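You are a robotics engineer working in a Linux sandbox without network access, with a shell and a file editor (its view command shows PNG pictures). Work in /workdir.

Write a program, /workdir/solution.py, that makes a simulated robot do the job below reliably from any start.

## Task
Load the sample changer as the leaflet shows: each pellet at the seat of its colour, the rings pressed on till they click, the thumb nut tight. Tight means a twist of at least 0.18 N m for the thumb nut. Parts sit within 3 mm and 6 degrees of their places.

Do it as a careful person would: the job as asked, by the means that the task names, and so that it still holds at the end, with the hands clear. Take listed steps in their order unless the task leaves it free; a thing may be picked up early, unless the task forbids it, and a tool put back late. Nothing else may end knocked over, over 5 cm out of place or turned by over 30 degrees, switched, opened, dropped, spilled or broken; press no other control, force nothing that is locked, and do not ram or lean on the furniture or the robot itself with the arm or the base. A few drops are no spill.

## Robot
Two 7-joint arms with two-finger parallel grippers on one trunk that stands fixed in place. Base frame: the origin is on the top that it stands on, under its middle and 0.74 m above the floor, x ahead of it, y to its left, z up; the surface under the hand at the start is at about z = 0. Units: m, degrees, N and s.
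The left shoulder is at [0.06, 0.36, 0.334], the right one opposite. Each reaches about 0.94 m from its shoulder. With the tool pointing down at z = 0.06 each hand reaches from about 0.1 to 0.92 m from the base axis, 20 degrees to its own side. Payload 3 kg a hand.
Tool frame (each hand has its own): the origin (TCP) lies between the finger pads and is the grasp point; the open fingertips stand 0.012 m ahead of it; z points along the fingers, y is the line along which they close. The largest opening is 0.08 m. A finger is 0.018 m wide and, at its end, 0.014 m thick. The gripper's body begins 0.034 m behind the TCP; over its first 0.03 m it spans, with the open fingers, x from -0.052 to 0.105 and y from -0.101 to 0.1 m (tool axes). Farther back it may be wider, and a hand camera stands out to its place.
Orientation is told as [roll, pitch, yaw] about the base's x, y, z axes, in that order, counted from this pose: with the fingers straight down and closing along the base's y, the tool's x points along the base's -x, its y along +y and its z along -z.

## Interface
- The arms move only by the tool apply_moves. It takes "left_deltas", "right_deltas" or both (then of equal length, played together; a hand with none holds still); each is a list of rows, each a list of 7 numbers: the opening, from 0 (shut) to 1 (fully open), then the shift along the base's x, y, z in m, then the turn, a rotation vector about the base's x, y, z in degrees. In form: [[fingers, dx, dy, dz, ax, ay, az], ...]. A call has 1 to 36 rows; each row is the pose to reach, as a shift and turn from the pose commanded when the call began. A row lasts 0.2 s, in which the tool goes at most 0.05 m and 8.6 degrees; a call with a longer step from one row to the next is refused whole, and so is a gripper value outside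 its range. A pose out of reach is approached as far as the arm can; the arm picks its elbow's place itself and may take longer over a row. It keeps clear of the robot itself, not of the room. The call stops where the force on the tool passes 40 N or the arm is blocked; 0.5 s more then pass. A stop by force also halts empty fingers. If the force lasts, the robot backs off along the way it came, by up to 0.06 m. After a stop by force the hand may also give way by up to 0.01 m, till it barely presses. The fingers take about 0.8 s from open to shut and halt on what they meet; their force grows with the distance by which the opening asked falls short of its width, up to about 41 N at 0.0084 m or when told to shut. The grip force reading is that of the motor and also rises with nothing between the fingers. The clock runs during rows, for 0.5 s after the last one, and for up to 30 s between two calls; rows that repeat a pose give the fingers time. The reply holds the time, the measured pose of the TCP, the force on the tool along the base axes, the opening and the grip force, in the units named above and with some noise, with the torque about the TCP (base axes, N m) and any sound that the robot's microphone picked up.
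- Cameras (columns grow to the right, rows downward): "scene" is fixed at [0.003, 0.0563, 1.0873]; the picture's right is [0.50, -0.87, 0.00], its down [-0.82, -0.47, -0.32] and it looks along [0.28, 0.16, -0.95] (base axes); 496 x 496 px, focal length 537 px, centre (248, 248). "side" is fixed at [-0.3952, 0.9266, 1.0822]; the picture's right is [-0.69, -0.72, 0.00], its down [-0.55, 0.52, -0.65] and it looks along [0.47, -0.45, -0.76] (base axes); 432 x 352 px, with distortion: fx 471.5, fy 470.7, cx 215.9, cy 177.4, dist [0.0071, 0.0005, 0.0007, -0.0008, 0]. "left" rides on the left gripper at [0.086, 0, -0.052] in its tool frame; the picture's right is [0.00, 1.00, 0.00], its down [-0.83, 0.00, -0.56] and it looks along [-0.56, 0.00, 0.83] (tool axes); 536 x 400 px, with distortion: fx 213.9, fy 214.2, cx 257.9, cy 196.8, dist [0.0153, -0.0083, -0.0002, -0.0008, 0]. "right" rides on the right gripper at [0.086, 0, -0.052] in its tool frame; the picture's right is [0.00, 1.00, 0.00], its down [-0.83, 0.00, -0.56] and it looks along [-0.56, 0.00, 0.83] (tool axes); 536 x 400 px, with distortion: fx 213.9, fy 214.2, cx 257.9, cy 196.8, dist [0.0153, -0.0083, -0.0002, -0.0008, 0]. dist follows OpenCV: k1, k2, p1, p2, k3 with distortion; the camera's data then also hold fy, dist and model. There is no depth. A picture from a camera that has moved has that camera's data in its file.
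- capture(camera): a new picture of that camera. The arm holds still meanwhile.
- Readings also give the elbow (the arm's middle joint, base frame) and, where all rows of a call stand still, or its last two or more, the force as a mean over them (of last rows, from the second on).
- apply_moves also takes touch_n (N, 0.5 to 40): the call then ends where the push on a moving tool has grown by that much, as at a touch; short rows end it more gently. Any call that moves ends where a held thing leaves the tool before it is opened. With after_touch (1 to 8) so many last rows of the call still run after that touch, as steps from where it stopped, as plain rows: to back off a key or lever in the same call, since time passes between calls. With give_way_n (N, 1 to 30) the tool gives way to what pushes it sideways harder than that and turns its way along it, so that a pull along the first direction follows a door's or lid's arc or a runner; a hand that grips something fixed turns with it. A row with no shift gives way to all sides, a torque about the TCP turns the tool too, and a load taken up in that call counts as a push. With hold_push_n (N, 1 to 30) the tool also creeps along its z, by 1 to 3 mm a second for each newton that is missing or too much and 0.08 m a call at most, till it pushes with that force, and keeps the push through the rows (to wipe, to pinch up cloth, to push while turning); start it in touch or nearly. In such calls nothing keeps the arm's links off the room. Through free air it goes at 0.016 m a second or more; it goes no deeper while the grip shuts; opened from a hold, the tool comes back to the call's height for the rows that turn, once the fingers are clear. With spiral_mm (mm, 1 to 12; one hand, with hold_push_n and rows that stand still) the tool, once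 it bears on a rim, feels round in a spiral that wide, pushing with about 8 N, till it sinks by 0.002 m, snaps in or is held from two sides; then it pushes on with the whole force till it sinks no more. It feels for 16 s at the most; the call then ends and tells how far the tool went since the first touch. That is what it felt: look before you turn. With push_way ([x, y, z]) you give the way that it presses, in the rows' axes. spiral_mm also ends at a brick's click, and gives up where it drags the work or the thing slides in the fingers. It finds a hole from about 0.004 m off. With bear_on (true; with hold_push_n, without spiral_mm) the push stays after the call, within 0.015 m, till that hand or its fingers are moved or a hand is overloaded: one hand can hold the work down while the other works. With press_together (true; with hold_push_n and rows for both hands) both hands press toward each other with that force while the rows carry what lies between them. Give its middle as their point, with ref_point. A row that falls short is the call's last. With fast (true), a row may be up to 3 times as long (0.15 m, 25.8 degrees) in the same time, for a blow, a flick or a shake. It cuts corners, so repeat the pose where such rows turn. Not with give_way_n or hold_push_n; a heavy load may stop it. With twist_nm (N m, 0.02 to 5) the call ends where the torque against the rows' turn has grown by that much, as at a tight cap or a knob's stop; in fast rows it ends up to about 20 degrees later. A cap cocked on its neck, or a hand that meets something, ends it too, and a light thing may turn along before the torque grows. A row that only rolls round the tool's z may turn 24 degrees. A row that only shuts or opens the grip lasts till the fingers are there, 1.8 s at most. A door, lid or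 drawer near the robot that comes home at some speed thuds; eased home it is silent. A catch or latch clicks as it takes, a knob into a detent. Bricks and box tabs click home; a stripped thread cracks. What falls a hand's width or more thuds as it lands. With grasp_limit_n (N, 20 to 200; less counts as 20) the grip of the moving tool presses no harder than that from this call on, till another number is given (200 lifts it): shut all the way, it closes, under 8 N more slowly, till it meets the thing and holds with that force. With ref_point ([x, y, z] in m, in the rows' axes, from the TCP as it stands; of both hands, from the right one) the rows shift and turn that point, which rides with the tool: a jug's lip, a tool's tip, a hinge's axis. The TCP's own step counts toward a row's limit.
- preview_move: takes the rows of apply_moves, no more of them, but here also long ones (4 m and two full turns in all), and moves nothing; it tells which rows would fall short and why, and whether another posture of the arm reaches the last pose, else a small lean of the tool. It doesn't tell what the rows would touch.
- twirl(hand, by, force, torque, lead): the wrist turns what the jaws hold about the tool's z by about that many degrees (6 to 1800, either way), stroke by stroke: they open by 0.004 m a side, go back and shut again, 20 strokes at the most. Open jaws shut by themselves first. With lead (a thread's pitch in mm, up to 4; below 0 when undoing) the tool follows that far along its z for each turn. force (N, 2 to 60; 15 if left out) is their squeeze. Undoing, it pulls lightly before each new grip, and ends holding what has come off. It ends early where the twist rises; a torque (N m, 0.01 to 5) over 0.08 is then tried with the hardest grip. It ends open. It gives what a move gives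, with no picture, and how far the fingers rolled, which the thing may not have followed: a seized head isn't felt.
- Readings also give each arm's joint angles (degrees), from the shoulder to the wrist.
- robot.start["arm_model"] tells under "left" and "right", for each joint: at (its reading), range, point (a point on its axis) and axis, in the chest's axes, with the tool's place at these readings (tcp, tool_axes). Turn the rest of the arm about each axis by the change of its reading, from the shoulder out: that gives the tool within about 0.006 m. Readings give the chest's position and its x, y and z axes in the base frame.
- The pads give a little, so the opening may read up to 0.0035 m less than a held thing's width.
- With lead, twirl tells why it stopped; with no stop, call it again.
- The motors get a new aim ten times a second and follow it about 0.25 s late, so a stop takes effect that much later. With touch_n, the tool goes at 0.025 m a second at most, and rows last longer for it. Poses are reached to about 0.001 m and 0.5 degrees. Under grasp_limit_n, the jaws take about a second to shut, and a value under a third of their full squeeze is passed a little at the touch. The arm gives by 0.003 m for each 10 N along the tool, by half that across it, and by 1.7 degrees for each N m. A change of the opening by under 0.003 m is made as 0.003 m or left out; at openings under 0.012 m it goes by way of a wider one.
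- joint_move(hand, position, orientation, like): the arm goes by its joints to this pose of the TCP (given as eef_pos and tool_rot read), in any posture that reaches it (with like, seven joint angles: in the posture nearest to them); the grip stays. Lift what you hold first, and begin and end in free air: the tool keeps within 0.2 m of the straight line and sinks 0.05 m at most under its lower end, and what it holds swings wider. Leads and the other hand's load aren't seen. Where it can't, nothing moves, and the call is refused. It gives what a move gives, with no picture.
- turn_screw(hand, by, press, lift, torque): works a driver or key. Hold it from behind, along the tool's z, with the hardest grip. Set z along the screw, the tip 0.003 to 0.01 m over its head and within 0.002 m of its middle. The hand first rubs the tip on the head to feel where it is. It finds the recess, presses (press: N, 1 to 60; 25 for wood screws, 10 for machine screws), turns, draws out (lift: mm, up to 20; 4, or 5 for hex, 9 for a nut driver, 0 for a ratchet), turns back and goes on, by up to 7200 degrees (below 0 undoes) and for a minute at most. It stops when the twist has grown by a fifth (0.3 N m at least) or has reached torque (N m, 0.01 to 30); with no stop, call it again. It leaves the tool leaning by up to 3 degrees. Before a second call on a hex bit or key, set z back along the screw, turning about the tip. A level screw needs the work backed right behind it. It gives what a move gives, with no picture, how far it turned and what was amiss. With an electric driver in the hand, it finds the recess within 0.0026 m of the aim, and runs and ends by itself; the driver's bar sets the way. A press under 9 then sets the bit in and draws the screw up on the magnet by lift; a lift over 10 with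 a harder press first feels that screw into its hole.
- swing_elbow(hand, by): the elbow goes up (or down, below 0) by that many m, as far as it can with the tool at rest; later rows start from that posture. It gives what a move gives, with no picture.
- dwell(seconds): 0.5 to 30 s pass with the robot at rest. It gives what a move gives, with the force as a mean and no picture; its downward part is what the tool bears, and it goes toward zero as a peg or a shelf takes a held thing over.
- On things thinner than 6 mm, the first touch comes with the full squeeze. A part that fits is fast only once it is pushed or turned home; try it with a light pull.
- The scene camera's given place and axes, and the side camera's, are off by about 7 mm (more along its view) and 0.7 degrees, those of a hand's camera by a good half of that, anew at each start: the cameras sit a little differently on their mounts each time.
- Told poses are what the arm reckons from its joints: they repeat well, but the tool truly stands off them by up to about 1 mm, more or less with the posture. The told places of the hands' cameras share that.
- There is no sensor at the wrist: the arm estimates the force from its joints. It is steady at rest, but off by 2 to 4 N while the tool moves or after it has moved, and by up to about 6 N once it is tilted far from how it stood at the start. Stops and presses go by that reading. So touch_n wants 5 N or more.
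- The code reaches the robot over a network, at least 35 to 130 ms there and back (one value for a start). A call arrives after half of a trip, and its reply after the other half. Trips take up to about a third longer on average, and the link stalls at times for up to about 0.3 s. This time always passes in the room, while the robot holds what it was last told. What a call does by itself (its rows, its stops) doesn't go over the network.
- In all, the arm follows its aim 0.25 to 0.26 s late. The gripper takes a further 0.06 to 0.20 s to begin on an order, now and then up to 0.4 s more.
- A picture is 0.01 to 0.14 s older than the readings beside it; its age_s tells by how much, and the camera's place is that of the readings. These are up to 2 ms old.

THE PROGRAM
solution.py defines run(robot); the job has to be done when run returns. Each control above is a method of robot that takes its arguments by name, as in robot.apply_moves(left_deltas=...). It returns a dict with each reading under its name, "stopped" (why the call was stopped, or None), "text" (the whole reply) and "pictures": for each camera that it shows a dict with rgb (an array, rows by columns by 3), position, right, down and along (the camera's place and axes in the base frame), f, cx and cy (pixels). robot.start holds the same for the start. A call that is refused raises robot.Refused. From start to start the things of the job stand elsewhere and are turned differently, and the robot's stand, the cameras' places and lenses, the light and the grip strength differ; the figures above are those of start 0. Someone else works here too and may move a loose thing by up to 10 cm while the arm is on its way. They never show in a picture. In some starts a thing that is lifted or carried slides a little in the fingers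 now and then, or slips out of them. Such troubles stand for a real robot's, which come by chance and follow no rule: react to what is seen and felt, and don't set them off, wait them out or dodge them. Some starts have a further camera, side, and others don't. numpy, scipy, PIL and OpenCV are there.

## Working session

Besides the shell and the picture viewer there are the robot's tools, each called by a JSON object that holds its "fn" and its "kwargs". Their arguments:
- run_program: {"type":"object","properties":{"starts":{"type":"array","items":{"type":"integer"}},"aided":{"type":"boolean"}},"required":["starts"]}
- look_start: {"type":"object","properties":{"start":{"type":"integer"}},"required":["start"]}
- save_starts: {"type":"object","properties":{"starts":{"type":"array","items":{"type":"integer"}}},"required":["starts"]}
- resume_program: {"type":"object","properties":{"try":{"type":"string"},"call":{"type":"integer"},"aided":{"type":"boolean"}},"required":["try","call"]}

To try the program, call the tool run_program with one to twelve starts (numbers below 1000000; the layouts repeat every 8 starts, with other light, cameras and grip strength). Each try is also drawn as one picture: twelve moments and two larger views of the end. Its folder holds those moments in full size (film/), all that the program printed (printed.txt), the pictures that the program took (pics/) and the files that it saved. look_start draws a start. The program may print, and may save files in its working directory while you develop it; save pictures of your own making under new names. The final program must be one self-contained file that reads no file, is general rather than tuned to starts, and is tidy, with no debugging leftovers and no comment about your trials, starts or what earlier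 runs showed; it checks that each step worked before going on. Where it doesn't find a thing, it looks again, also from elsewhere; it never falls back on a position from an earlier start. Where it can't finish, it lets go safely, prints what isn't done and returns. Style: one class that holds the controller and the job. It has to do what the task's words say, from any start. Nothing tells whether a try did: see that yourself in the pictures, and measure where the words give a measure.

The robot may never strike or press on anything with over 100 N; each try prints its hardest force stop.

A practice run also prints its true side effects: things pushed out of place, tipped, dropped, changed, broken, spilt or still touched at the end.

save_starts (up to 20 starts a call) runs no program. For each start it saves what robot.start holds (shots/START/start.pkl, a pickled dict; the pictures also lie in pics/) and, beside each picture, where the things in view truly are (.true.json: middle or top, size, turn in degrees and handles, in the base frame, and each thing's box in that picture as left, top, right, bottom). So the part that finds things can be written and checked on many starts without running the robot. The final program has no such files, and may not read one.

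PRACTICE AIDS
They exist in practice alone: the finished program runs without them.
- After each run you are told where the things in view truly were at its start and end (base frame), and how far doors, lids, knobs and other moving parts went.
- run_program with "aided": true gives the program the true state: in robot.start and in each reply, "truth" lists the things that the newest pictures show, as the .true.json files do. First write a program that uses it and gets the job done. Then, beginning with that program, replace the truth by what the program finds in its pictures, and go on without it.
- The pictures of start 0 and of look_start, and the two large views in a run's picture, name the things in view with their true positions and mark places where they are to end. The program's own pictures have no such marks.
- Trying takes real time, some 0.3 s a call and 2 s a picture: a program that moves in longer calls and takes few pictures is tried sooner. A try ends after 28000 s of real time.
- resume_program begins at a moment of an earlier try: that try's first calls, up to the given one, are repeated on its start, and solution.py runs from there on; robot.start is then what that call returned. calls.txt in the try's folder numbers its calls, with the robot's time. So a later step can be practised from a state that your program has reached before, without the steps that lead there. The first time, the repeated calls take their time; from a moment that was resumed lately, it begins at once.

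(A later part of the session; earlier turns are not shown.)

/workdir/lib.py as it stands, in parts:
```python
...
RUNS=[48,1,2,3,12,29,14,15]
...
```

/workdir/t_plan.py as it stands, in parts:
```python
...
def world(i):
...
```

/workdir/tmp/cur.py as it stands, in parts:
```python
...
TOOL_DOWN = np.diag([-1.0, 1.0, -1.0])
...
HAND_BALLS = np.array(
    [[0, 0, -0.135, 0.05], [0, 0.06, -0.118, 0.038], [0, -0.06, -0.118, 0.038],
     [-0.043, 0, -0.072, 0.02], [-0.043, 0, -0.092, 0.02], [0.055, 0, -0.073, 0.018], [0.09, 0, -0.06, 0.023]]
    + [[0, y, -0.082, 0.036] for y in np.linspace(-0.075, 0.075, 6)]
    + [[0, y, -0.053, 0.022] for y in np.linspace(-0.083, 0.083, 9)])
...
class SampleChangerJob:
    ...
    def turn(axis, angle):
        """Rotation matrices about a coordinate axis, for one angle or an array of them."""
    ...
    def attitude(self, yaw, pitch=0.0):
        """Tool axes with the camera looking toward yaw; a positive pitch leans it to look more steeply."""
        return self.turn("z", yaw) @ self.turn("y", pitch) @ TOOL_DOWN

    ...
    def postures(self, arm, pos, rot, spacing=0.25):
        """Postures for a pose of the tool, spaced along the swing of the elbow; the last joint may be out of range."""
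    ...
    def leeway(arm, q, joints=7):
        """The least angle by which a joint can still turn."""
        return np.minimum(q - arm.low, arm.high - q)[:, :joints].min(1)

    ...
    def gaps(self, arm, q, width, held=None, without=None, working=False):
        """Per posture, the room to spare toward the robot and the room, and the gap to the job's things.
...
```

```bash
cd /workdir; f=runs/019_start105/log.txt; grep -n -B4 -A12 "^! [a-z_]* the cup slipped\|^! [a-z_]* the nut slipped" $f | grep -v "fit_\|take_stock" | cut -c1-330 | head -50; grep -h "heard" runs/019*/log.txt | grep -o "'heard.*" | cut -c1-90 | sort | uniq -c
```

```text
136-   #80 t134 r1.8 apply l n4 g0.00 d[ 0.   0.5 54.3]  -> [  76.3 -121.9   72.9] [  0.2   0.1 134.1] F[ 0.5 -1.4 -1.8] w0.0392  
137-> place (left)
138-> make_way (left, arr(2, 7))
139-   #81 t136 r2.4 joint l dq[0 0 1 0 0 0 0]  -> [ 155.2 -159.2   89.5] [ -4.3  -1.6 153.5] F[ 2.  -0.3  1.2] w0.0000 STOP stopped (left hand): the held thing left the tool; the commanded pose is now the measured one {'stopped (left hand)': 'the held thing left the tool; the commanded pose is now the measured one'}
140:! place the cup slipped out of the fingers
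141-state 81
142- = choose (cup, (0, 1, 2, 3, 4)) -> (left, {kind=cup colour=grey foot=[ 0.1315 -0.2052  0.    ] score=0.02281 missed=0 error=0.001534}, [ 0.      0.     -0.0185  0.    ], 3) cpu1.1
143-> take (left, {kind=cup colour=grey foot=[ 0.1315 -0.2052  0.    ] score=0.02281 missed=0 error=0.001534}, [ 0.      0.     -0.0185  0.    ], 3)
144-   #82 t139 r2.2 apply l n1 g0.67 d[0. 0. 0.]  -> [ 155.1 -159.2   89.4] [ -4.3  -1.6 153.5] F[ 2.  -0.3  1.3] w0.0535  
145-> make_way (left, arr(2, 7))
146-   #83 t140 r1.8 joint l dq[-1  0  1  0 -1  0  1]  -> [ 145.5 -158.8  115.6] [  -9.2    1.8 -177.6] F[1.3 1.1 0.8] w0.0535  
147-   #84 t142 r1.7 joint l dq[-2  0  2  0 -2  0  2]  -> [ 131.4 -205.6   73. ] [  -0.1    0.1 -140.8] F[0.8 0.2 0.8] w0.0535  
152-   #87 t145 r1.7 apply l n1 g0.67 d[  3.3  -5.4 -26.9] {'touch_n': 8} -> [ 134.5 -210.5   45.9] [   0.     0.1 -141. ] F[ 0.3 -0.5  1.2] w0.0535  
--
764-   #541 t811 r2.9 joint r dq[-2  0  2  0 -2  0  1]  -> [ 730.6 -345.7  126.3] [ 20.5 -25.6  11.4] F[ 2.9  0.6 -1.3] w0.0288  
765-   #542 t813 r2.1 joint r dq[0 0 0 0 0 0 0]  -> [ 669.  -296.1  162.4] [ 33.7 -25.6 -18.3] F[ 3.6  0.7 -0.7] w0.0288  
766-   #543 joint_move REFUSED it found no way there; nothing moved
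767-   #544 t816 r2.6 apply r n32 g0.00 d[-151.1   25.3  -10.7]  -> [ 629.5 -285.   162.4] [ 33.3 -22.5 -25.3] F[3.1 0.8 0.2] w0.0000 STOP stopped in row 11 (right hand): the held thing left the tool; the commanded pose is now the measured one {'heard': 'thud', 'stopped in row 11 (right hand)': 'the held thing left the tool; the
768:! place the nut slipped out of the fingers
769-state 544
770-> look_elsewhere ()
771-   #545 t818 r1.2 joint r dq[0 0 0 0 0 0 0]  -> [ 679.7 -252.8  194.1] [ 25.4 -32.7   8.9] F[ 3.7  0.8 -1.3] w0.0000  
772-   #546 t820 r0.8 joint r dq[-1  0  1  0 -1  0  0]  -> [ 678.2 -247.6  200.1] [  9.2 -24.8  45.8] F[ 1.9  0.6 -0.8] w0.0000  
773-   #547 t821 r1.0 joint r dq[-2  0  2  0 -1  0  0]  -> [ 663.4 -305.4  203.1] [-0.1  0.1 70.2] F[1.9 1.3 0.1] w0.0000  
774- = look_elsewhere  -> view549 cpu0.8
776- = choose (nut, (5)) -> (right, {kind=nut colour=black foot=[ 0.684  -0.2318  0.    ] score=0.1217 missed=0 error=0.002644}, [ 0.0092  0.     -0.0163 -0.7854], 5) cpu2.2
777-> take (right, {kind=nut colour=black foot=[ 0.684  -0.2318  0.    ] score=0.1217 missed=0 error=0.002644}, [ 0.0092  0.     -0.0163 -0.7854], 5)
778-   #550 t825 r1.4 apply r n1 g0.55 d[0. 0. 0.]  -> [ 663.4 -305.3  202.9] [-0.1  0.  70.1] F[1.9 1.1 0. ] w0.0437  
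779-   #551 t829 r1.8 joint r dq[ 1  0 -1  0  1  0  0]  -> [ 706.2 -269.3   56.4] [ -0.1  44.8 -60. ] F[ 1.3  2.9 -0.2] w0.0437  
      1 'heard': 'snap', 'stopped in row 10 (left hand)': "the force on the tool changed by as muc
      1 'heard': 'snap', 'stopped in row 10 (right hand)': "the force on the tool changed by as mu
      3 'heard': 'snap', 'stopped in row 11 (right hand)': "the force on the tool changed by as mu
      1 'heard': 'snap', 'stopped in row 12 (left hand)': "the force on the tool changed by as muc
      2 'heard': 'snap', 'stopped in row 12 (right hand)': "the force on the tool changed by as mu
      8 'heard': 'snap', 'stopped in row 13 (right hand)': "the force on the tool changed by as mu
      4 'heard': 'snap', 'stopped in row 14 (right hand)': "the force on the tool changed by as mu
      1 'heard': 'snap', 'stopped in row 7 (right hand)': "the force on the tool changed by as muc
      2 'heard': 'snap', 'stopped in row 8 (left hand)': "the force on the tool changed by as much
      5 'heard': 'snap', 'stopped in row 8 (right hand)': "the force on the tool changed by as muc
      1 'heard': 'snap', 'stopped in row 9 (right hand)': "the force on the tool changed by as muc
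      1 'heard': 'snap', 'stops so far': '1, the hardest at 40 N', 'stopped in row 11 (right hand)
      2 'heard': 'snap', 'stops so far': '1, the hardest at 40 N', 'stopped in row 13 (right hand)
      2 'heard': 'snap', 'stops so far': '1, the hardest at 40 N', 'stopped in row 14 (right hand)
      1 'heard': 'thud', 'stopped in row 11 (right hand)': 'the held thing left the tool; the comm
```

```bash
cd /workdir; cat > t13.py <<'E'
from t_plan import *
i=[r for r in RUNS if r%8==6][0]
J=world(i)
for k in ('cup','pellet'):
    for s in range(5): J.sites[s].append(k)
part=[p for p in J.parts if p.kind=='ring'][0]
J.parts=[p for p in J.parts if p.kind not in('cup','pellet','ring')]
def best(tag):
  out=[]
  for arm in J.arms.values():
   for deg in list(range(-50,-29,5))+list(range(10,36,5)):
    lean=np.radians(deg)
    for side in (0,-.016,.016):
        grip=np.r_[J.turn("y", lean) @ [.005*np.sign(deg), side, -.016 - .003], lean]
        Q=[];Y=[]
        for yaw in range(0,360,5):
            tool=J.attitude(np.radians(yaw),-lean)
            pos=part.foot-tool@TOOL_DOWN@grip[:3]
            P=pos+HAND_BALLS[:,:3]@tool.T
            if (np.linalg.norm(P[:,:2]-[.06,.36],axis=1)-HAND_BALLS[:,3]).min()<.08: continue
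            q=J.postures(arm,pos,tool,.4)
            q=q[J.leeway(arm,q)>.035];Q+=list(q);Y+=[yaw]*len(q)
        if not Q: continue
        Q=np.array(Q);sp,gap=J.gaps(arm,Q,.08 if side else .056,None,part,True)
        k=np.minimum(sp,gap).argmax()
        out.append((min(sp[k],gap[k]),arm.name,deg,side,Y[k],sp[k],gap[k],J.leeway(arm,Q[k:k+1])[0]))
  print(tag)
  for o in sorted(out,reverse=True)[:5]+[max(o for o in out if o[3]==0)]: print('   %.4f %s lean %d side %.3f yaw %d spare %.4f gap %.4f lee %.2f'%o)
best('L6')
c=np.array([.06,.36])
for r,ang,off in ((.125,-12,0),(.12,-30,0),(.115,-30,30)):
    a=np.radians(ang);part.foot[:2]=c+r*np.array([np.cos(a),np.sin(a)]);b=a-np.radians(off);J.changer.pose[:2]=part.foot[:2]+.142*np.array([np.cos(b),np.sin(b)]);best((r,ang,off))
E
time python t13.py
```

```text
L6
   -0.0025 right lean 25 side 0.016 yaw 190 spare -0.0009 gap -0.0025 lee 0.57
   -0.0025 left lean 25 side 0.016 yaw 190 spare -0.0000 gap -0.0025 lee 0.17
   -0.0028 right lean 20 side 0.000 yaw 195 spare -0.0010 gap -0.0028 lee 0.34
   -0.0028 left lean 20 side 0.000 yaw 195 spare -0.0010 gap -0.0028 lee 0.04
   -0.0044 left lean 30 side 0.016 yaw 185 spare 0.0085 gap -0.0044 lee 0.04
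   -0.0028 right lean 20 side 0.000 yaw 195 spare -0.0010 gap -0.0028 lee 0.34
(0.125, -12, 0)
   -0.0056 right lean 15 side -0.016 yaw 175 spare -0.0056 gap -0.0049 lee 0.49
   -0.0056 left lean 15 side -0.016 yaw 175 spare -0.0056 gap -0.0049 lee 0.13
   -0.0070 left lean 15 side 0.000 yaw 205 spare -0.0062 gap -0.0070 lee 0.14
   -0.0070 right lean 15 side 0.000 yaw 205 spare -0.0062 gap -0.0070 lee 0.39
   -0.0076 left lean 15 side 0.016 yaw 155 spare -0.0034 gap -0.0076 lee 0.04
   -0.0070 left lean 15 side 0.000 yaw 205 spare -0.0062 gap -0.0070 lee 0.14
(0.12, -30, 0)
   -0.0077 right lean 15 side 0.016 yaw 135 spare -0.0076 gap -0.0077 lee 0.35
   -0.0077 left lean 15 side 0.016 yaw 135 spare -0.0076 gap -0.0077 lee 0.14
   -0.0078 right lean 15 side -0.016 yaw 185 spare -0.0078 gap -0.0043 lee 0.55
   -0.0078 left lean 15 side -0.016 yaw 185 spare -0.0078 gap -0.0043 lee 0.18
   -0.0091 right lean 10 side 0.016 yaw 125 spare -0.0091 gap -0.0090 lee 0.90
   -0.0104 right lean 15 side 0.000 yaw 185 spare -0.0104 gap -0.0043 lee 0.72
(0.115, -30, 30)
   -0.0076 left lean 25 side 0.016 yaw 160 spare -0.0065 gap -0.0076 lee 0.18
   -0.0076 right lean 25 side 0.016 yaw 160 spare -0.0065 gap -0.0076 lee 0.23
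   -0.0101 right lean 15 side 0.016 yaw 120 spare -0.0099 gap -0.0101 lee 0.90
   -0.0101 left lean 15 side 0.016 yaw 120 spare -0.0099 gap -0.0101 lee 0.13
   -0.0105 left lean 15 side -0.016 yaw 170 spare -0.0105 gap -0.0100 lee 0.04
   -0.0113 right lean 20 side 0.000 yaw 170 spare -0.0113 gap -0.0109 lee 0.88
real	0m7.751s
user	0m7.790s
sys	0m0.088s
```

```bash
cd /workdir; f=runs/019_start106/log.txt; n=$(grep -n "stops so far" $f | head -1 | cut -d: -f1); sed -n "$((n-5)),$((n+9))p" $f | cut -c1-420 | sed "s/; the commanded pose now lies.*//; s/{'stops so.*//"; echo; f=runs/019_start108/log.txt; n=$(grep -n "wasn't caught" $f | head -1 | cut -d: -f1); sed -n "$((n-18)),$((n+22))p" $f | grep -v joint | cut -c1-230
```

```text
   #144 t237 r2.3 joint l dq[ 0  3  0  0 -2 -3  1]  -> [380.8 273.7  93.7] [  0.2   0.  -74. ] F[-3.   0.7 -2.2] w0.0390  
 = measure_grip (view146, {kind=cup colour=grey grip=[-0.0002  0.     -0.0181  0.    ] site=0 tries=1}) -> ([-0.0001  0.0001 -0.0181 -0.0004], 0.4929) cpu0.2
 = fit_changer (view146, [0.3449 0.224  0.9482 0.    ]) -> ([0.3446 0.2241 0.9474 0.0002], 0.9433) cpu0.0
   #147 t240 r3.0 apply l n1 g0.00 d[ -0.7  -0.2 -25.4] {'touch_n': 8} -> [379.2 273.6  68.3] [  0.2  -0.1 -73.8] F[ 0.1  0.4 -1.3] w0.0390  
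   #148 t242 r2.6 apply l n5 g0.00 d[  0.6  -0.1 -12.1] {'touch_n': 8} -> [380.5 272.9  56.2] [  0.1  -0.1 -73.9] F[-1.1 -0.8 -0.2] w0.0390  
   #149 t244 r3.8 apply l n10 g0.00 d[  0.    0.  -11.8] {'touch_n': 8} -> [380.1 273.3  48.2] [  0.    0.  -73.8] F[-1.4 -1.2 -0.4] w0.0390 STOP stopped in row 9 (left hand): the force on the tool passed its limit at 40 N (the readings are from after the stop); the commanded pose is now the measured one 
   #150 t245 r2.1 apply l n1 g0.60 d[0. 0. 0.]  -> [380.2 273.3  48.2] [  0.    0.  -73.8] F[-0.7 -0.9 -0.6] w0.0480  
   #151 t247 r1.4 apply l n4 g0.60 d[ 0.   0.  45.3]  -> [380.2 273.5  93.2] [  0.   -0.1 -73.8] F[-0.1 -0.7 -1.2] w0.0480  
 = fit_changer (view153, [0.3446 0.2241 0.9474 0.    ]) -> ([0.3448 0.2239 0.9455 0.0004], 0.9391) cpu0.0
 = fit_part ((view153), cup) -> ([0.3804 0.2734 0.0298], 0.5497) cpu0.0
 = fit_part ((view153), cup) -> ([0.3803 0.2733 0.032 ], 0.2769) cpu0.0
 = fit_part ((view153), cup) -> ([0.3805 0.2734 0.0334], 0.3485) cpu0.0
 = inspect (left, cup) -> [0.3804 0.2734 0.0298] cpu0.1
state 153
 = choose (cup, (2)) -> (left, {kind=cup colour=grey foot=[0.5471 0.663  0.    ] score=0.04084 missed=0 error=0.004582}, [ 0.      0.     -0.0185  0.    ], 2) cpu0.6

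> take (left, {kind=pellet colour=red foot=[0.6521 0.5233 0.006 ] score=0.229 missed=0 error=0.002067}, [ 0.      0.     -0.0175  0.    ], 2)
   #277 t429 r1.5 apply l n1 g0.50 d[0. 0. 0.]  -> [352.4 175.9 108.4] [  0.1   0.  -19.1] F[ 0.1 -0.2 -0.2] w0.0400  
 = take_stock (view284) left {'cup': 1, 'pellet': 2, 'ring': 5, 'spacer': 1, 'cover': 2, 'nut': 1}
 = fit_part ((view284), pellet) -> ([0.6524 0.5232 0.0057], 1) cpu0.0
 = fit_part ((view284), pellet) -> ([0.6571 0.5273 0.0061], 0.3765) cpu0.0
   #285 t441 r2.4 apply l n1 g0.50 d[  0.3   0.1 -27.1] {'touch_n': 8} -> [652.3 523.3  51.4] [ 0.1  0.1 41.2] F[-0.1  0.2  0.7] w0.0400  
   #286 t444 r2.2 apply l n10 g0.50 d[  0.   -0.1 -28.1] {'touch_n': 8} -> [652.5 523.5  23.4] [ 0.1  0.1 41.2] F[0.6 0.2 0.4] w0.0400  
 = fit_part ((view288), pellet) -> ([0.6538 0.5277 0.0056], 0.1333) cpu0.0
 = fit_part ((view288), pellet) -> ([0.657  0.5254 0.0057], 0.08889) cpu0.0
 = fit_part ((view288), pellet) -> ([0.6548 0.5184 0.0057], 0) cpu0.0
   #289 t446 r1.4 apply l n1 g0.00 d[0. 0. 0.]  -> [652.4 523.5  23.5] [-0.2 -0.3 41.2] F[0.4 0.3 0.4] w0.0000  
   #290 t447 r1.0 apply l n1 g0.50 d[0. 0. 0.]  -> [652.4 523.5  23.5] [-0.2 -0.3 41.2] F[0.4 0.3 0.4] w0.0400  
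   #291 t448 r1.1 apply l n2 g0.50 d[-0.  -0.3 54.7]  -> [652.5 523.   77.8] [-0.2 -0.3 41.2] F[ 0.4 -0.3 -0.7] w0.0400  
! take the pellet wasn't caught
state 291
 = choose (pellet, (1, 2)) -> (left, {kind=pellet colour=red foot=[0.6524 0.5232 0.0057] score=0.2353 missed=0 error=0.001845}, [ 0.      0.     -0.0175  0.    ], 2) cpu0.6
> take (left, {kind=pellet colour=red foot=[0.6524 0.5232 0.0057] score=0.2353 missed=0 error=0.001845}, [ 0.      0.     -0.0175  0.    ], 2)
   #292 t450 r1.2 apply l n1 g0.50 d[0. 0. 0.]  -> [652.5 523.   77.9] [-0.2 -0.3 41.2] F[ 0.6 -0.2 -0.4] w0.0400  
 = take_stock (view295) left {'cup': 1, 'pellet': 3, 'ring': 5, 'spacer': 1, 'cover': 2, 'nut': 1}
! take the pellet isn't where it was seen
state 295
 = choose (pellet, (1, 2)) -> (left, {kind=pellet colour=red foot=[0.6213 0.4656 0.006 ] score=0.2314 missed=0 error=0.001705}, [ 0.      0.     -0.0175  0.    ], 2) cpu0.6
> take (left, {kind=pellet colour=red foot=[0.6213 0.4656 0.006 ] score=0.2314 missed=0 error=0.001705}, [ 0.      0.     -0.0175  0.    ], 2)
   #296 t456 r1.1 apply l n1 g0.50 d[0. 0. 0.]  -> [652.6 523.7  78.5] [  0.1  -0.1 113.4] F[-0.8 -0.2 -0.3] w0.0400  
 = take_stock (view299) left {'cup': 1, 'pellet': 2, 'ring': 5, 'spacer': 1, 'cover': 2, 'nut': 1}
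 = fit_part ((view299), pellet) -> ([0.6219 0.4658 0.0057], 1) cpu0.0
 = fit_part ((view299), pellet) -> ([0.621  0.4723 0.0061], 0.4222) cpu0.0
   #300 t460 r0.9 apply l n1 g0.50 d[  0.2   0.3 -26.9] {'touch_n': 8} -> [621.7 465.8  52. ] [ 0.   0.  96.4] F[ 0.5 -0.4  0.2] w0.0400  
   #301 t463 r1.4 apply l n10 g0.50 d[  0.1   0.  -28.6] {'touch_n': 8} -> [621.9 465.9  23.1] [ 0.  -0.1 96.4] F[ 0.6 -0.6  0.9] w0.0400  
 = fit_part ((view303), pellet) -> ([0.622  0.4667 0.0056], 1) cpu0.0
 = fit_part ((view303), pellet) -> ([0.6171 0.4643 0.0057], 0.06409) cpu0.0
   #304 t465 r1.0 apply l n1 g0.00 d[0. 0. 0.]  -> [621.9 465.9  23.1] [ 0.  -0.1 96.4] F[ 0.7 -0.6  0.8] w0.0241  
   #305 t467 r1.2 apply l n4 g0.00 d[ 0.  -0.1 55.1]  -> [621.5 466.1  78.7] [ 0.   0.  96.4] F[ 0.4 -0.2 -0.4] w0.0241  
> place (left)
```

```bash
cd /workdir; sed -n '/def grain/,$p' src/c_view.py | sed -n 1,140p; sed -n '/def changer_columns/,/def spot_changer/p' src/d_find.py
```

```text
    def grain(view, points):
        """The length on a level surface that one pixel spans at these points, along the line of sight."""
        sight = points - view.pos
        depth = np.maximum(sight @ view.rot[:, 2], 0)
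        return np.sqrt(depth * np.linalg.norm(sight, axis=-1)) * np.linalg.norm(sight, axis=-1) / (
            np.maximum(-sight[..., 2], 1e-3) * view.focal[0])

    # ---------------------------------------------------------------- table, wall and leaflet

    def table_seen(self, views, points):
        """Per point, in how many views the table's top shows behind it, and in how many something else."""
        table, other = np.zeros(points.shape[:-1], np.float32), np.zeros(points.shape[:-1], np.float32)
        for view in views:
            logs = np.log(cv2.medianBlur(view.smooth, 5) + 4)
            tint = logs[..., 2] - logs[..., 0]
            green = logs[..., 1] - (logs[..., 0] + logs[..., 2]) / 2
            blue = (abs(tint - TABLE_TINT - 0.04) < 0.19) & (abs(green) < 0.1)
            blue = cv2.morphologyEx(blue.astype(np.float32), cv2.MORPH_OPEN, np.ones((7, 7), np.uint8))
            pixels = self.project(view, points)
            steep = (view.pos[2] - points[..., 2]) > 0.22 * np.linalg.norm(view.pos - points, axis=-1)
            usable = (self.sample(view.clear, pixels) > 0.99) & steep
            shows = self.sample(blue, pixels) > 0.5
            table += usable & shows
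            other += usable & ~shows
        return table, other

    def find_wall(self, views):
        """Fits the table's top to the views; the wall stands along its far edge."""
        step = 0.01
        points = self.grid((0.3, 0), 1.3, step, 0)
        table, other = self.table_seen(views, points)
        evidence = np.minimum(table, 2) - 0.25 * np.minimum(other, 3) * (table == 0)
        middle = (len(points) - 1) / 2
        best = -np.inf
        for degrees in np.arange(-80, 80, 1.0):
            matrix = cv2.getRotationMatrix2D((middle, middle), degrees, 1)
            box = tuple(int(round(side / step)) for side in TABLE_SIZE)
            score = cv2.boxFilter(cv2.warpAffine(evidence.astype(np.float32), matrix, evidence.shape), -1, box,
                                  borderType=cv2.BORDER_CONSTANT)
            _, top, _, place = cv2.minMaxLoc(score)
            if top > best:
                best = top
                axes = self.turn("z", np.radians(degrees))
                self.table = Bag(yaw=np.radians(degrees), axes=axes,
                                 centre=[0.3, 0, 0] + axes @ np.r_[np.array(place) - middle, 0] * step)
        cells = self.grid((0, 0), max(TABLE_SIZE) / 2, 0.025, 0.015).reshape(-1, 3)
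        cells = cells @ self.table.axes.T + self.table.centre
        self.cells = cells[self.on_table(cells) & ~self.under_robot(cells)]
        self.unseen = np.ones(len(self.cells))
        table, other = self.table_seen(views, self.cells * [1, 1, 0])
        self.bare = table > other

    def on_table(self, points, margin=0.0):
        local = (points - self.table.centre) @ self.table.axes
        return (abs(local[..., :2]) < np.array(TABLE_SIZE) / 2 - margin).all(-1)

    def under_robot(self, points):
        feet = np.vstack([STAND_BALLS[:1]] + [arm.foot[arm.foot[:, 2] < 0.03] for arm in self.arms.values()])
        return (cdist(points[:, :2], feet[:, :2]) < feet[:, 3]).any(1)

    def find_leaflet(self, views):
        """Finds the leaning sheet as the slope behind which no view shows the table, then fits its borders."""
        step, (width, depth, height) = 0.008, LEAFLET_SIZE
        levels = np.linspace(0.01, height - 0.04, 6)
        feet = self.grid((0, 0), 0.72, step, 0) @ self.table.axes.T + self.table.centre
        free = [(self.table_seen(views, feet + z * UP)[0] > 0).astype(np.float32) for z in levels]
        found = []
        for angle in np.radians(np.arange(-40, 40.1, 2.0)):
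            local = self.grid((0, 0), 0.32, step, 0) @ self.turn("z", angle)
            score = 0
            for z, layer in zip(levels, free):
                ahead, beside = z * depth / height - local[..., 0], abs(local[..., 1]) - width / 2
                sheet = (abs(ahead) < 0.008) & (beside < -0.008)
                front = (abs(ahead - 0.028) < 0.008) & (beside < 0)
                sides = (abs(ahead) < 0.02) & (abs(beside - 0.02) < 0.012)
                kernel = front / front.sum() + 0.5 * sides / sides.sum() - 1.5 * sheet / sheet.sum()
                score = score + cv2.filter2D(layer, -1, kernel.astype(np.float32), borderType=cv2.BORDER_CONSTANT)
            _, top, _, (col, row) = cv2.minMaxLoc(np.where(self.on_table(feet, 0.1), score, -9))
            found.append((top / len(levels), *feet[row, col, :2], angle + self.table.yaw))
        score, *pose = max(found)
        if score < 0.3:
            return
        corners = np.array([[0, width / 2, 0.005], [0, -width / 2, 0.005],
                            [depth, -width / 2, height], [depth, width / 2, height]])
        borders = np.repeat(np.roll(corners, -1, 0) - corners, 30, 0)
        points = np.repeat(corners, 30, 0) + borders * np.tile(np.linspace(0.03, 0.97, 30), 4)[:, None]
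        plain = [Bag(**vars(view) | {"smooth": cv2.medianBlur(view.image.clip(0, 255).astype(np.uint8), 7)
                                     .astype(np.float32)}) for view in views]
        pose, _, _ = self.fit(plain, lambda view, _: (points, borders), self.image_on_table, pose,
                              (0.02, 0.02, 0.08), (12, 9, 7, 5, 4))
        self.leaflet = Bag(foot=np.r_[pose[:2], 0], axes=self.turn("z", pose[2]))

    def image_on_table(self, view, pose, points):
        """Pixels of the points of a thing that stands at x, y, turned by an angle."""
        return self.project(view, points @ self.turn("z", pose[2]).T + [pose[0], pose[1], 0])

    def behind_leaflet(self, view, points):
        """Whether the sheet stands between the camera and the points."""
        if self.leaflet is None:
            return np.zeros(points.shape[:-1], bool)
        width, depth, height = LEAFLET_SIZE
        eye, local = ((p - self.leaflet.foot) @ self.leaflet.axes for p in (view.pos, points))
        front_eye, front = (p @ [-height, 0, depth] - 0.003 for p in (eye, local))
        cross = eye + (local - eye) * (front_eye / (front_eye - front + 1e-12))[..., None]
        return (front_eye * front < 0) & (abs(cross[..., 1]) < width / 2 + 0.012) & (cross[..., 2] < height + 0.02)
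    def changer_columns(self, pose=(0, 0, 0), without=None):
        """The stud and what the changer holds so far, as upright cylinders (x, y, radius, top)."""
        columns = [[pose[0], pose[1], 0.004, STUD_TOP]]
        for site, centre in zip(self.sites, [*self.seat_centres(pose), pose]):
            columns += [[centre[0], centre[1], SHAPES[kind].radius, SHAPES[kind].rest + SHAPES[kind].height]
                        for kind in site if kind != without]
        return np.array(columns)

    def changer_outline(self, view, pose):
        """The borders of the coloured seats that show, each running with the colour on its left."""
        eye = (view.pos - [pose[0], pose[1], 0]) @ self.turn("z", pose[2])
        points, directions = [], []
        for site, centre in zip(self.sites, self.seat_centres()):
            for radius, outward in [(SEAT_OUTER, 1)] + ([] if site else [(SEAT_INNER, -1)]):
                rim, along = self.circle(radius, 0)
                wall_shows = outward * ((eye - centre - rim) * rim).sum(1) > 0
                points.append(centre + rim + np.outer(np.where(wall_shows, PLATE_TOP, SEAT_TOP), UP))
                directions.append(outward * along)
        points, directions = np.vstack(points), np.vstack(directions)
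        shows = ~self.screened(eye, points, self.changer_columns() + [0, 0, 0.0015, 0])
        return points[shows], directions[shows]

    def image_of_changer(self, view, pose, points):
        return self.image_on_table(view, pose, points + pose[3] * UP)

    def fit_changer(self, view, pose, rough=False):
        """The changer's x, y, angle and apparent lift in one view, and the share of its outline that fits."""
        spread, reaches = ((0.005, 0.005, 0.05, 0.005), (5, 3, 2, 1.5)) if rough else (
            (0.002, 0.002, 0.02, 0.001), (3, 2, 1.5))
        pose, support, errors = self.fit([view], self.changer_outline, self.image_of_changer, pose, spread, reaches,
                                         rising=True)
        return pose, support * (errors[:2].max() < 0.4 * spread[0])

    def spot_changer(self, view, near=(0.3, 0), half=0.6):
```

```bash
cd /workdir && ls && wc -l src/* && cat src/a_head.py src/a_const.py src/a_init.py
```

```text
__pycache__
ba.py
ba2.py
build.py
chk.py
chk2.py
dev0.py
devtail.py
dims.py
e1.py
e2.py
e3.py
e4.py
ed.py
fake.py
geo.py
hist.py
k0.py
kt.py
kt2.py
lib.py
mk_grips.py
mk_takes.py
mont.py
off.py
pics
pp.py
probe_guard.py
rp.py
rt.sh
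runs
shots
show.py
solution.py
src
st1.py
start0
t1.py
t10.py
t11.py
t12.py
t13.py
t14.py
t15.py
t16.py
t17.py
t18.py
t2.py
t3.py
t4.py
t5.py
t6.py
t7.py
t8.py
t9.py
t_ch.py
t_d2.py
t_det.py
t_dim.py
t_grip.py
t_leaf.py
t_plan.py
t_plan2.py
t_pole.py
t_room.py
t_route.py
t_stat.py
t_tab.py
t_takes.py
tmp
topview.py
truth.py
v1.py
vw.py
   50 src/a_const.py
   44 src/a_head.py
   43 src/a_init.py
  100 src/b_kin.py
  237 src/c_view.py
  387 src/d_find.py
  259 src/e_plan.py
  243 src/f_move.py
  391 src/g_job.py
 1754 total
"""Loads the sample changer: cups, pellets, snap rings, spacer, dust cover, thumb nut.

Lengths are in m and angles in radians unless a name or the robot's interface says degrees.
"""
from types import SimpleNamespace as Bag

import cv2
import numpy as np
from scipy.ndimage import maximum_filter
from scipy.optimize import least_squares, linear_sum_assignment
from scipy.spatial.distance import cdist
from scipy.spatial.transform import Rotation

HANDS = ("left", "right")
UP = np.array([0.0, 0.0, 1.0])
TOOL_DOWN = np.diag([-1.0, 1.0, -1.0])

# The right arm stretched straight up, seen from its shoulder; the left arm is its mirror image.
JOINT_AXES = "zyzyzyz"
UPPER_ARM, ELBOW_OFFSET, FOREARM = 0.316, 0.0825, 0.384
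JOINT_POINTS = np.array([[0, 0, 0], [0, 0, 0], [0, 0, UPPER_ARM], [ELBOW_OFFSET, 0, UPPER_ARM],
                         [0, 0, 0.7], [0, 0, 0.7], [-0.088, 0, 0.7]])
TOOL_POINT = np.array([-0.088, 0.0, 0.907])
# Balls that enclose the links: link, x, y, z, radius.
ARM_BALLS = np.array([
    [0, 0, 0, -0.16, 0.062], [0, 0, -0.01, -0.105, 0.064], [0, 0, -0.04, -0.05, 0.064],
    [0, 0, -0.025, 0, 0.06], [0, 0, -0.075, 0, 0.06],
    [1, 0, 0.025, 0, 0.06], [1, 0, 0.075, 0, 0.06], [1, 0, 0.04, 0.05, 0.064],
    [1, 0, 0.01, 0.105, 0.064], [1, 0, 0, 0.16, 0.062],
    [2, 0, 0, 0.215, 0.062], [2, 0.025, 0.015, 0.26, 0.063], [2, 0.055, 0.035, 0.29, 0.06],
    [2, 0.0825, 0.06, 0.316, 0.057], [2, 0.0825, 0, 0.316, 0.062],
    [3, 0.0825, -0.06, 0.316, 0.057], [3, 0.05, -0.035, 0.348, 0.06], [3, 0.015, -0.01, 0.39, 0.063],
    [4, 0, 0, 0.445, 0.062], [4, 0, 0.015, 0.495, 0.06], [4, 0, 0.055, 0.54, 0.047],
    [4, 0, 0.08, 0.59, 0.044], [4, 0, 0.085, 0.64, 0.046], [4, 0, 0.08, 0.7, 0.055],
    [4, 0, 0.035, 0.7, 0.056],
    [5, 0, -0.008, 0.7, 0.056], [5, -0.045, -0.005, 0.695, 0.056], [5, -0.088, 0, 0.655, 0.052],
    [5, -0.088, 0, 0.715, 0.051]])
# Balls that enclose the gripper and its camera, in the tool frame: x, y, z, radius.
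HAND_BALLS = np.array(
    [[0, 0, -0.135, 0.05], [0, 0.06, -0.118, 0.038], [0, -0.06, -0.118, 0.038],
     [-0.043, 0, -0.072, 0.02], [-0.043, 0, -0.092, 0.02], [0.055, 0, -0.073, 0.018], [0.09, 0, -0.06, 0.023]]
    + [[0, y, -0.082, 0.036] for y in np.linspace(-0.075, 0.075, 6)]
    + [[0, y, -0.053, 0.022] for y in np.linspace(-0.083, 0.083, 9)])
ELBOW_BALL, WRIST_BALL = 10, 23
# Balls for one finger, with y counted from its pad: a coarse set to plan with, a close one to mask pictures.
FINGER_BALLS = np.array([[0, 0.007, 0.002, 0.0115], [0, 0.01, -0.012, 0.013], [0, 0.02, -0.027, 0.017]])
FINGER_OUTLINE = np.array(
    [[x, 0.0075, z, 0.009] for x in (-0.004, 0.004) for z in (0.007, -0.002, -0.009)]
    + [[x, y, z, 0.012] for x in (-0.004, 0.004) for y, z in ((0.014, -0.017), (0.022, -0.027), (0.03, -0.036))])
# The stand between the arms with its mast, and the foot of an arm as seen from below its shoulder.
STAND_BALLS = np.array(
    [[0, 0, 0, 0.052], [0, 0, 0.026, 0.053], [0, 0, 0.05, 0.046], [0, 0, 0.075, 0.033], [-0.076, 0, 0.103, 0.03]]
    + [[x, y, 0.095, 0.017] for x in np.linspace(-0.088, 0.064, 9) for y in (-0.013, 0.013)]
    + [[-0.207 * (z - 0.1), 0, z, 0.021] for z in np.arange(0.11, 0.86, 0.02)] + [[-0.13, 0, 0.93, 0.09]])
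FOOT_BALLS = np.array([[0, 0, z, max(0.064, 0.075 - 0.11 * z)] for z in np.arange(0, 0.34, 0.033)]
                      + [[x, y, 0.02, 0.066] for x in (-0.05, -0.095) for y in (-0.035, 0.035)]
                      + [[-0.06, 0, 0.06, 0.07]])

TABLE_SIZE = (0.85, 1.36)
TABLE_TINT = 0.33
LEAFLET_SIZE = (0.42, 0.148, 0.262)
EDGE_FLOOR = 0.2

PLATE_RADIUS, PLATE_TOP, SEAT_TOP, STUD_TOP = 0.09, 0.0303, 0.035, 0.091
SEAT_CIRCLE, SEAT_INNER, SEAT_OUTER = 0.061, 0.0203, 0.0255
HUES = {"red": 3, "yellow": 48, "green": 135, "blue": 215, "purple": 283}
# The parts in the leaflet's order, each as it stands: its size, the height of the grasp point, the heights of
# its foot when in place and where it can first meet a rim, a radius at which its top shows its colour, the height
# of its wall, the least match that counts, and its rims: radius, height, the side that shows (0 all, 1 near, -1 far).
SHAPES = {
    "cup": Bag(radius=0.02, height=0.02, grasp=0.0185, rest=0.0303, entry=SEAT_TOP, face=0.007, wall=0.014,
               least=0.5, rims=[(0.0175, 0.0197, 0), (0.01345, 0.0196, 0), (0.01345, 0.016, -1), (0.0173, 0.014, 1),
                                (0.0199, 0.0141, 1), (0.0198, 0.0007, 1)]),
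    "pellet": Bag(radius=0.013, height=0.012, grasp=0.0175, rest=0.0463, entry=0.0503, face=0.007, wall=0.012,
                  least=0.75, rims=[(0.0127, 0.0116, -1), (0.0127, 0.0003, 1)]),
    "ring": Bag(radius=0.021, height=0.017, grasp=0.016, rest=0.0435, entry=0.0503, face=0.0158, wall=0.017,
                least=0.66, rims=[(0.02095, 0.0169, 0), (0.0104, 0.0169, 0), (0.021, 0.0006, 1)]),
    "spacer": Bag(radius=0.011, height=0.034, grasp=0.032, rest=0.0303, entry=STUD_TOP, face=0.008, wall=0.034,
                  least=0.6, rims=[(0.0109, 0.034, 0), (0.00425, 0.0334, 0), (0.011, 0.0008, 1)]),
    "cover": Bag(radius=0.0158, height=0.018, grasp=0.018, rest=0.0643, entry=STUD_TOP, face=0.0105, wall=0.018,
                 least=0.6, rims=[(0.01575, 0.018, 0), (0.0045, 0.018, 0), (0.0158, 0.004, 1)]),
    "nut": Bag(radius=0.015, height=0.019, grasp=0.016, rest=0.0823, entry=STUD_TOP, face=0.007, wall=0.016,
               least=0.7, rims=[(0.0129, 0.019, 0), (0.0147, 0.0005, 1)])}
SEATS, STUD = range(5), 5
COVER_RADIUS, CARD_TOP = 0.088, 0.006

# The least room that an arm leaves to the wall, the leaflet, the stand, the other arm's outer links, the links
# near a shoulder, and the arms' feet, round which the robot keeps a wide berth by itself.
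WALL_MARGIN, LEAFLET_MARGIN, STAND_MARGIN, ARM_MARGIN, BODY_MARGIN, FOOT_MARGIN = 0.04, 0.015, 0.005, 0.02, 0.011, 0.032
FULL_OPENING, PICK_RISE, TOUCH_FORCE = 0.08, 0.055, 8
SNAP_FORCE, THREAD_PITCH = 32, 0.00125
# The twist for the nut keeps below what the pads can pass on with the grip that they have.
LEAST_TWIST, MOST_TWIST, TWIST_PER_SQUEEZE = 0.22, 0.3, 0.0088
JOINT_WEIGHTS = np.array([1, 1, 0.8, 0.8, 0.5, 0.5, 0.25])


class SampleChangerJob:
    """Controller and job."""

    def __init__(self, robot):
        self.robot = robot
        self.gains = {}
        self.table = self.leaflet = self.changer = None
        self.cells = self.unseen = self.bare = None
        self.random = np.random.default_rng(0)
        self.parts = []
        self.sites = [[] for _ in range(6)]
        self.tight = False
        self.clicks = 0
        start = robot.start
        self.arms = {}
        for name in HANDS:
            model = start["arm_model"][name]
            limits = np.radians(model["range"])
            shoulder = np.array(model["point"][0]) + start["chest position"]
            self.arms[name] = Bag(name=name, mirror=np.array([1, -1 if name == "left" else 1, 1.0]),
                                  shoulder=shoulder, low=limits[:, 0], high=limits[:, 1],
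                                  foot=FOOT_BALLS + [shoulder[0], shoulder[1], 0, 0],
                                  calibration=np.zeros(6), calibrated=False, held=None, fingers=1.0,
                                  stations=None, lens=None, shunned=np.zeros((0, 7)))
        self.read(start)
        for arm in self.arms.values():
            picture = start["pictures"][arm.name]
            arm.mount_pos = arm.rot.T @ (np.array(picture["position"]) - arm.pos)
            arm.mount_rot = arm.rot.T @ self.camera_axes(picture)

    def read(self, reply):
        """Takes over the readings of a reply."""
        for name, arm in self.arms.items():
            if name + "_eef_pos" in reply:
                arm.pos = np.array(reply[name + "_eef_pos"], float)
                arm.rot = Rotation.from_euler("xyz", reply[name + "_tool_rot"], degrees=True).as_matrix() @ TOOL_DOWN
                arm.q = np.radians(reply[name + "_joint angles"])
                arm.width = reply[name + "_gripper_width"]
                arm.squeeze = reply[name + "_grasp_force"]
        self.clicks += "snap" in str(reply.get("heard"))
        return reply
```

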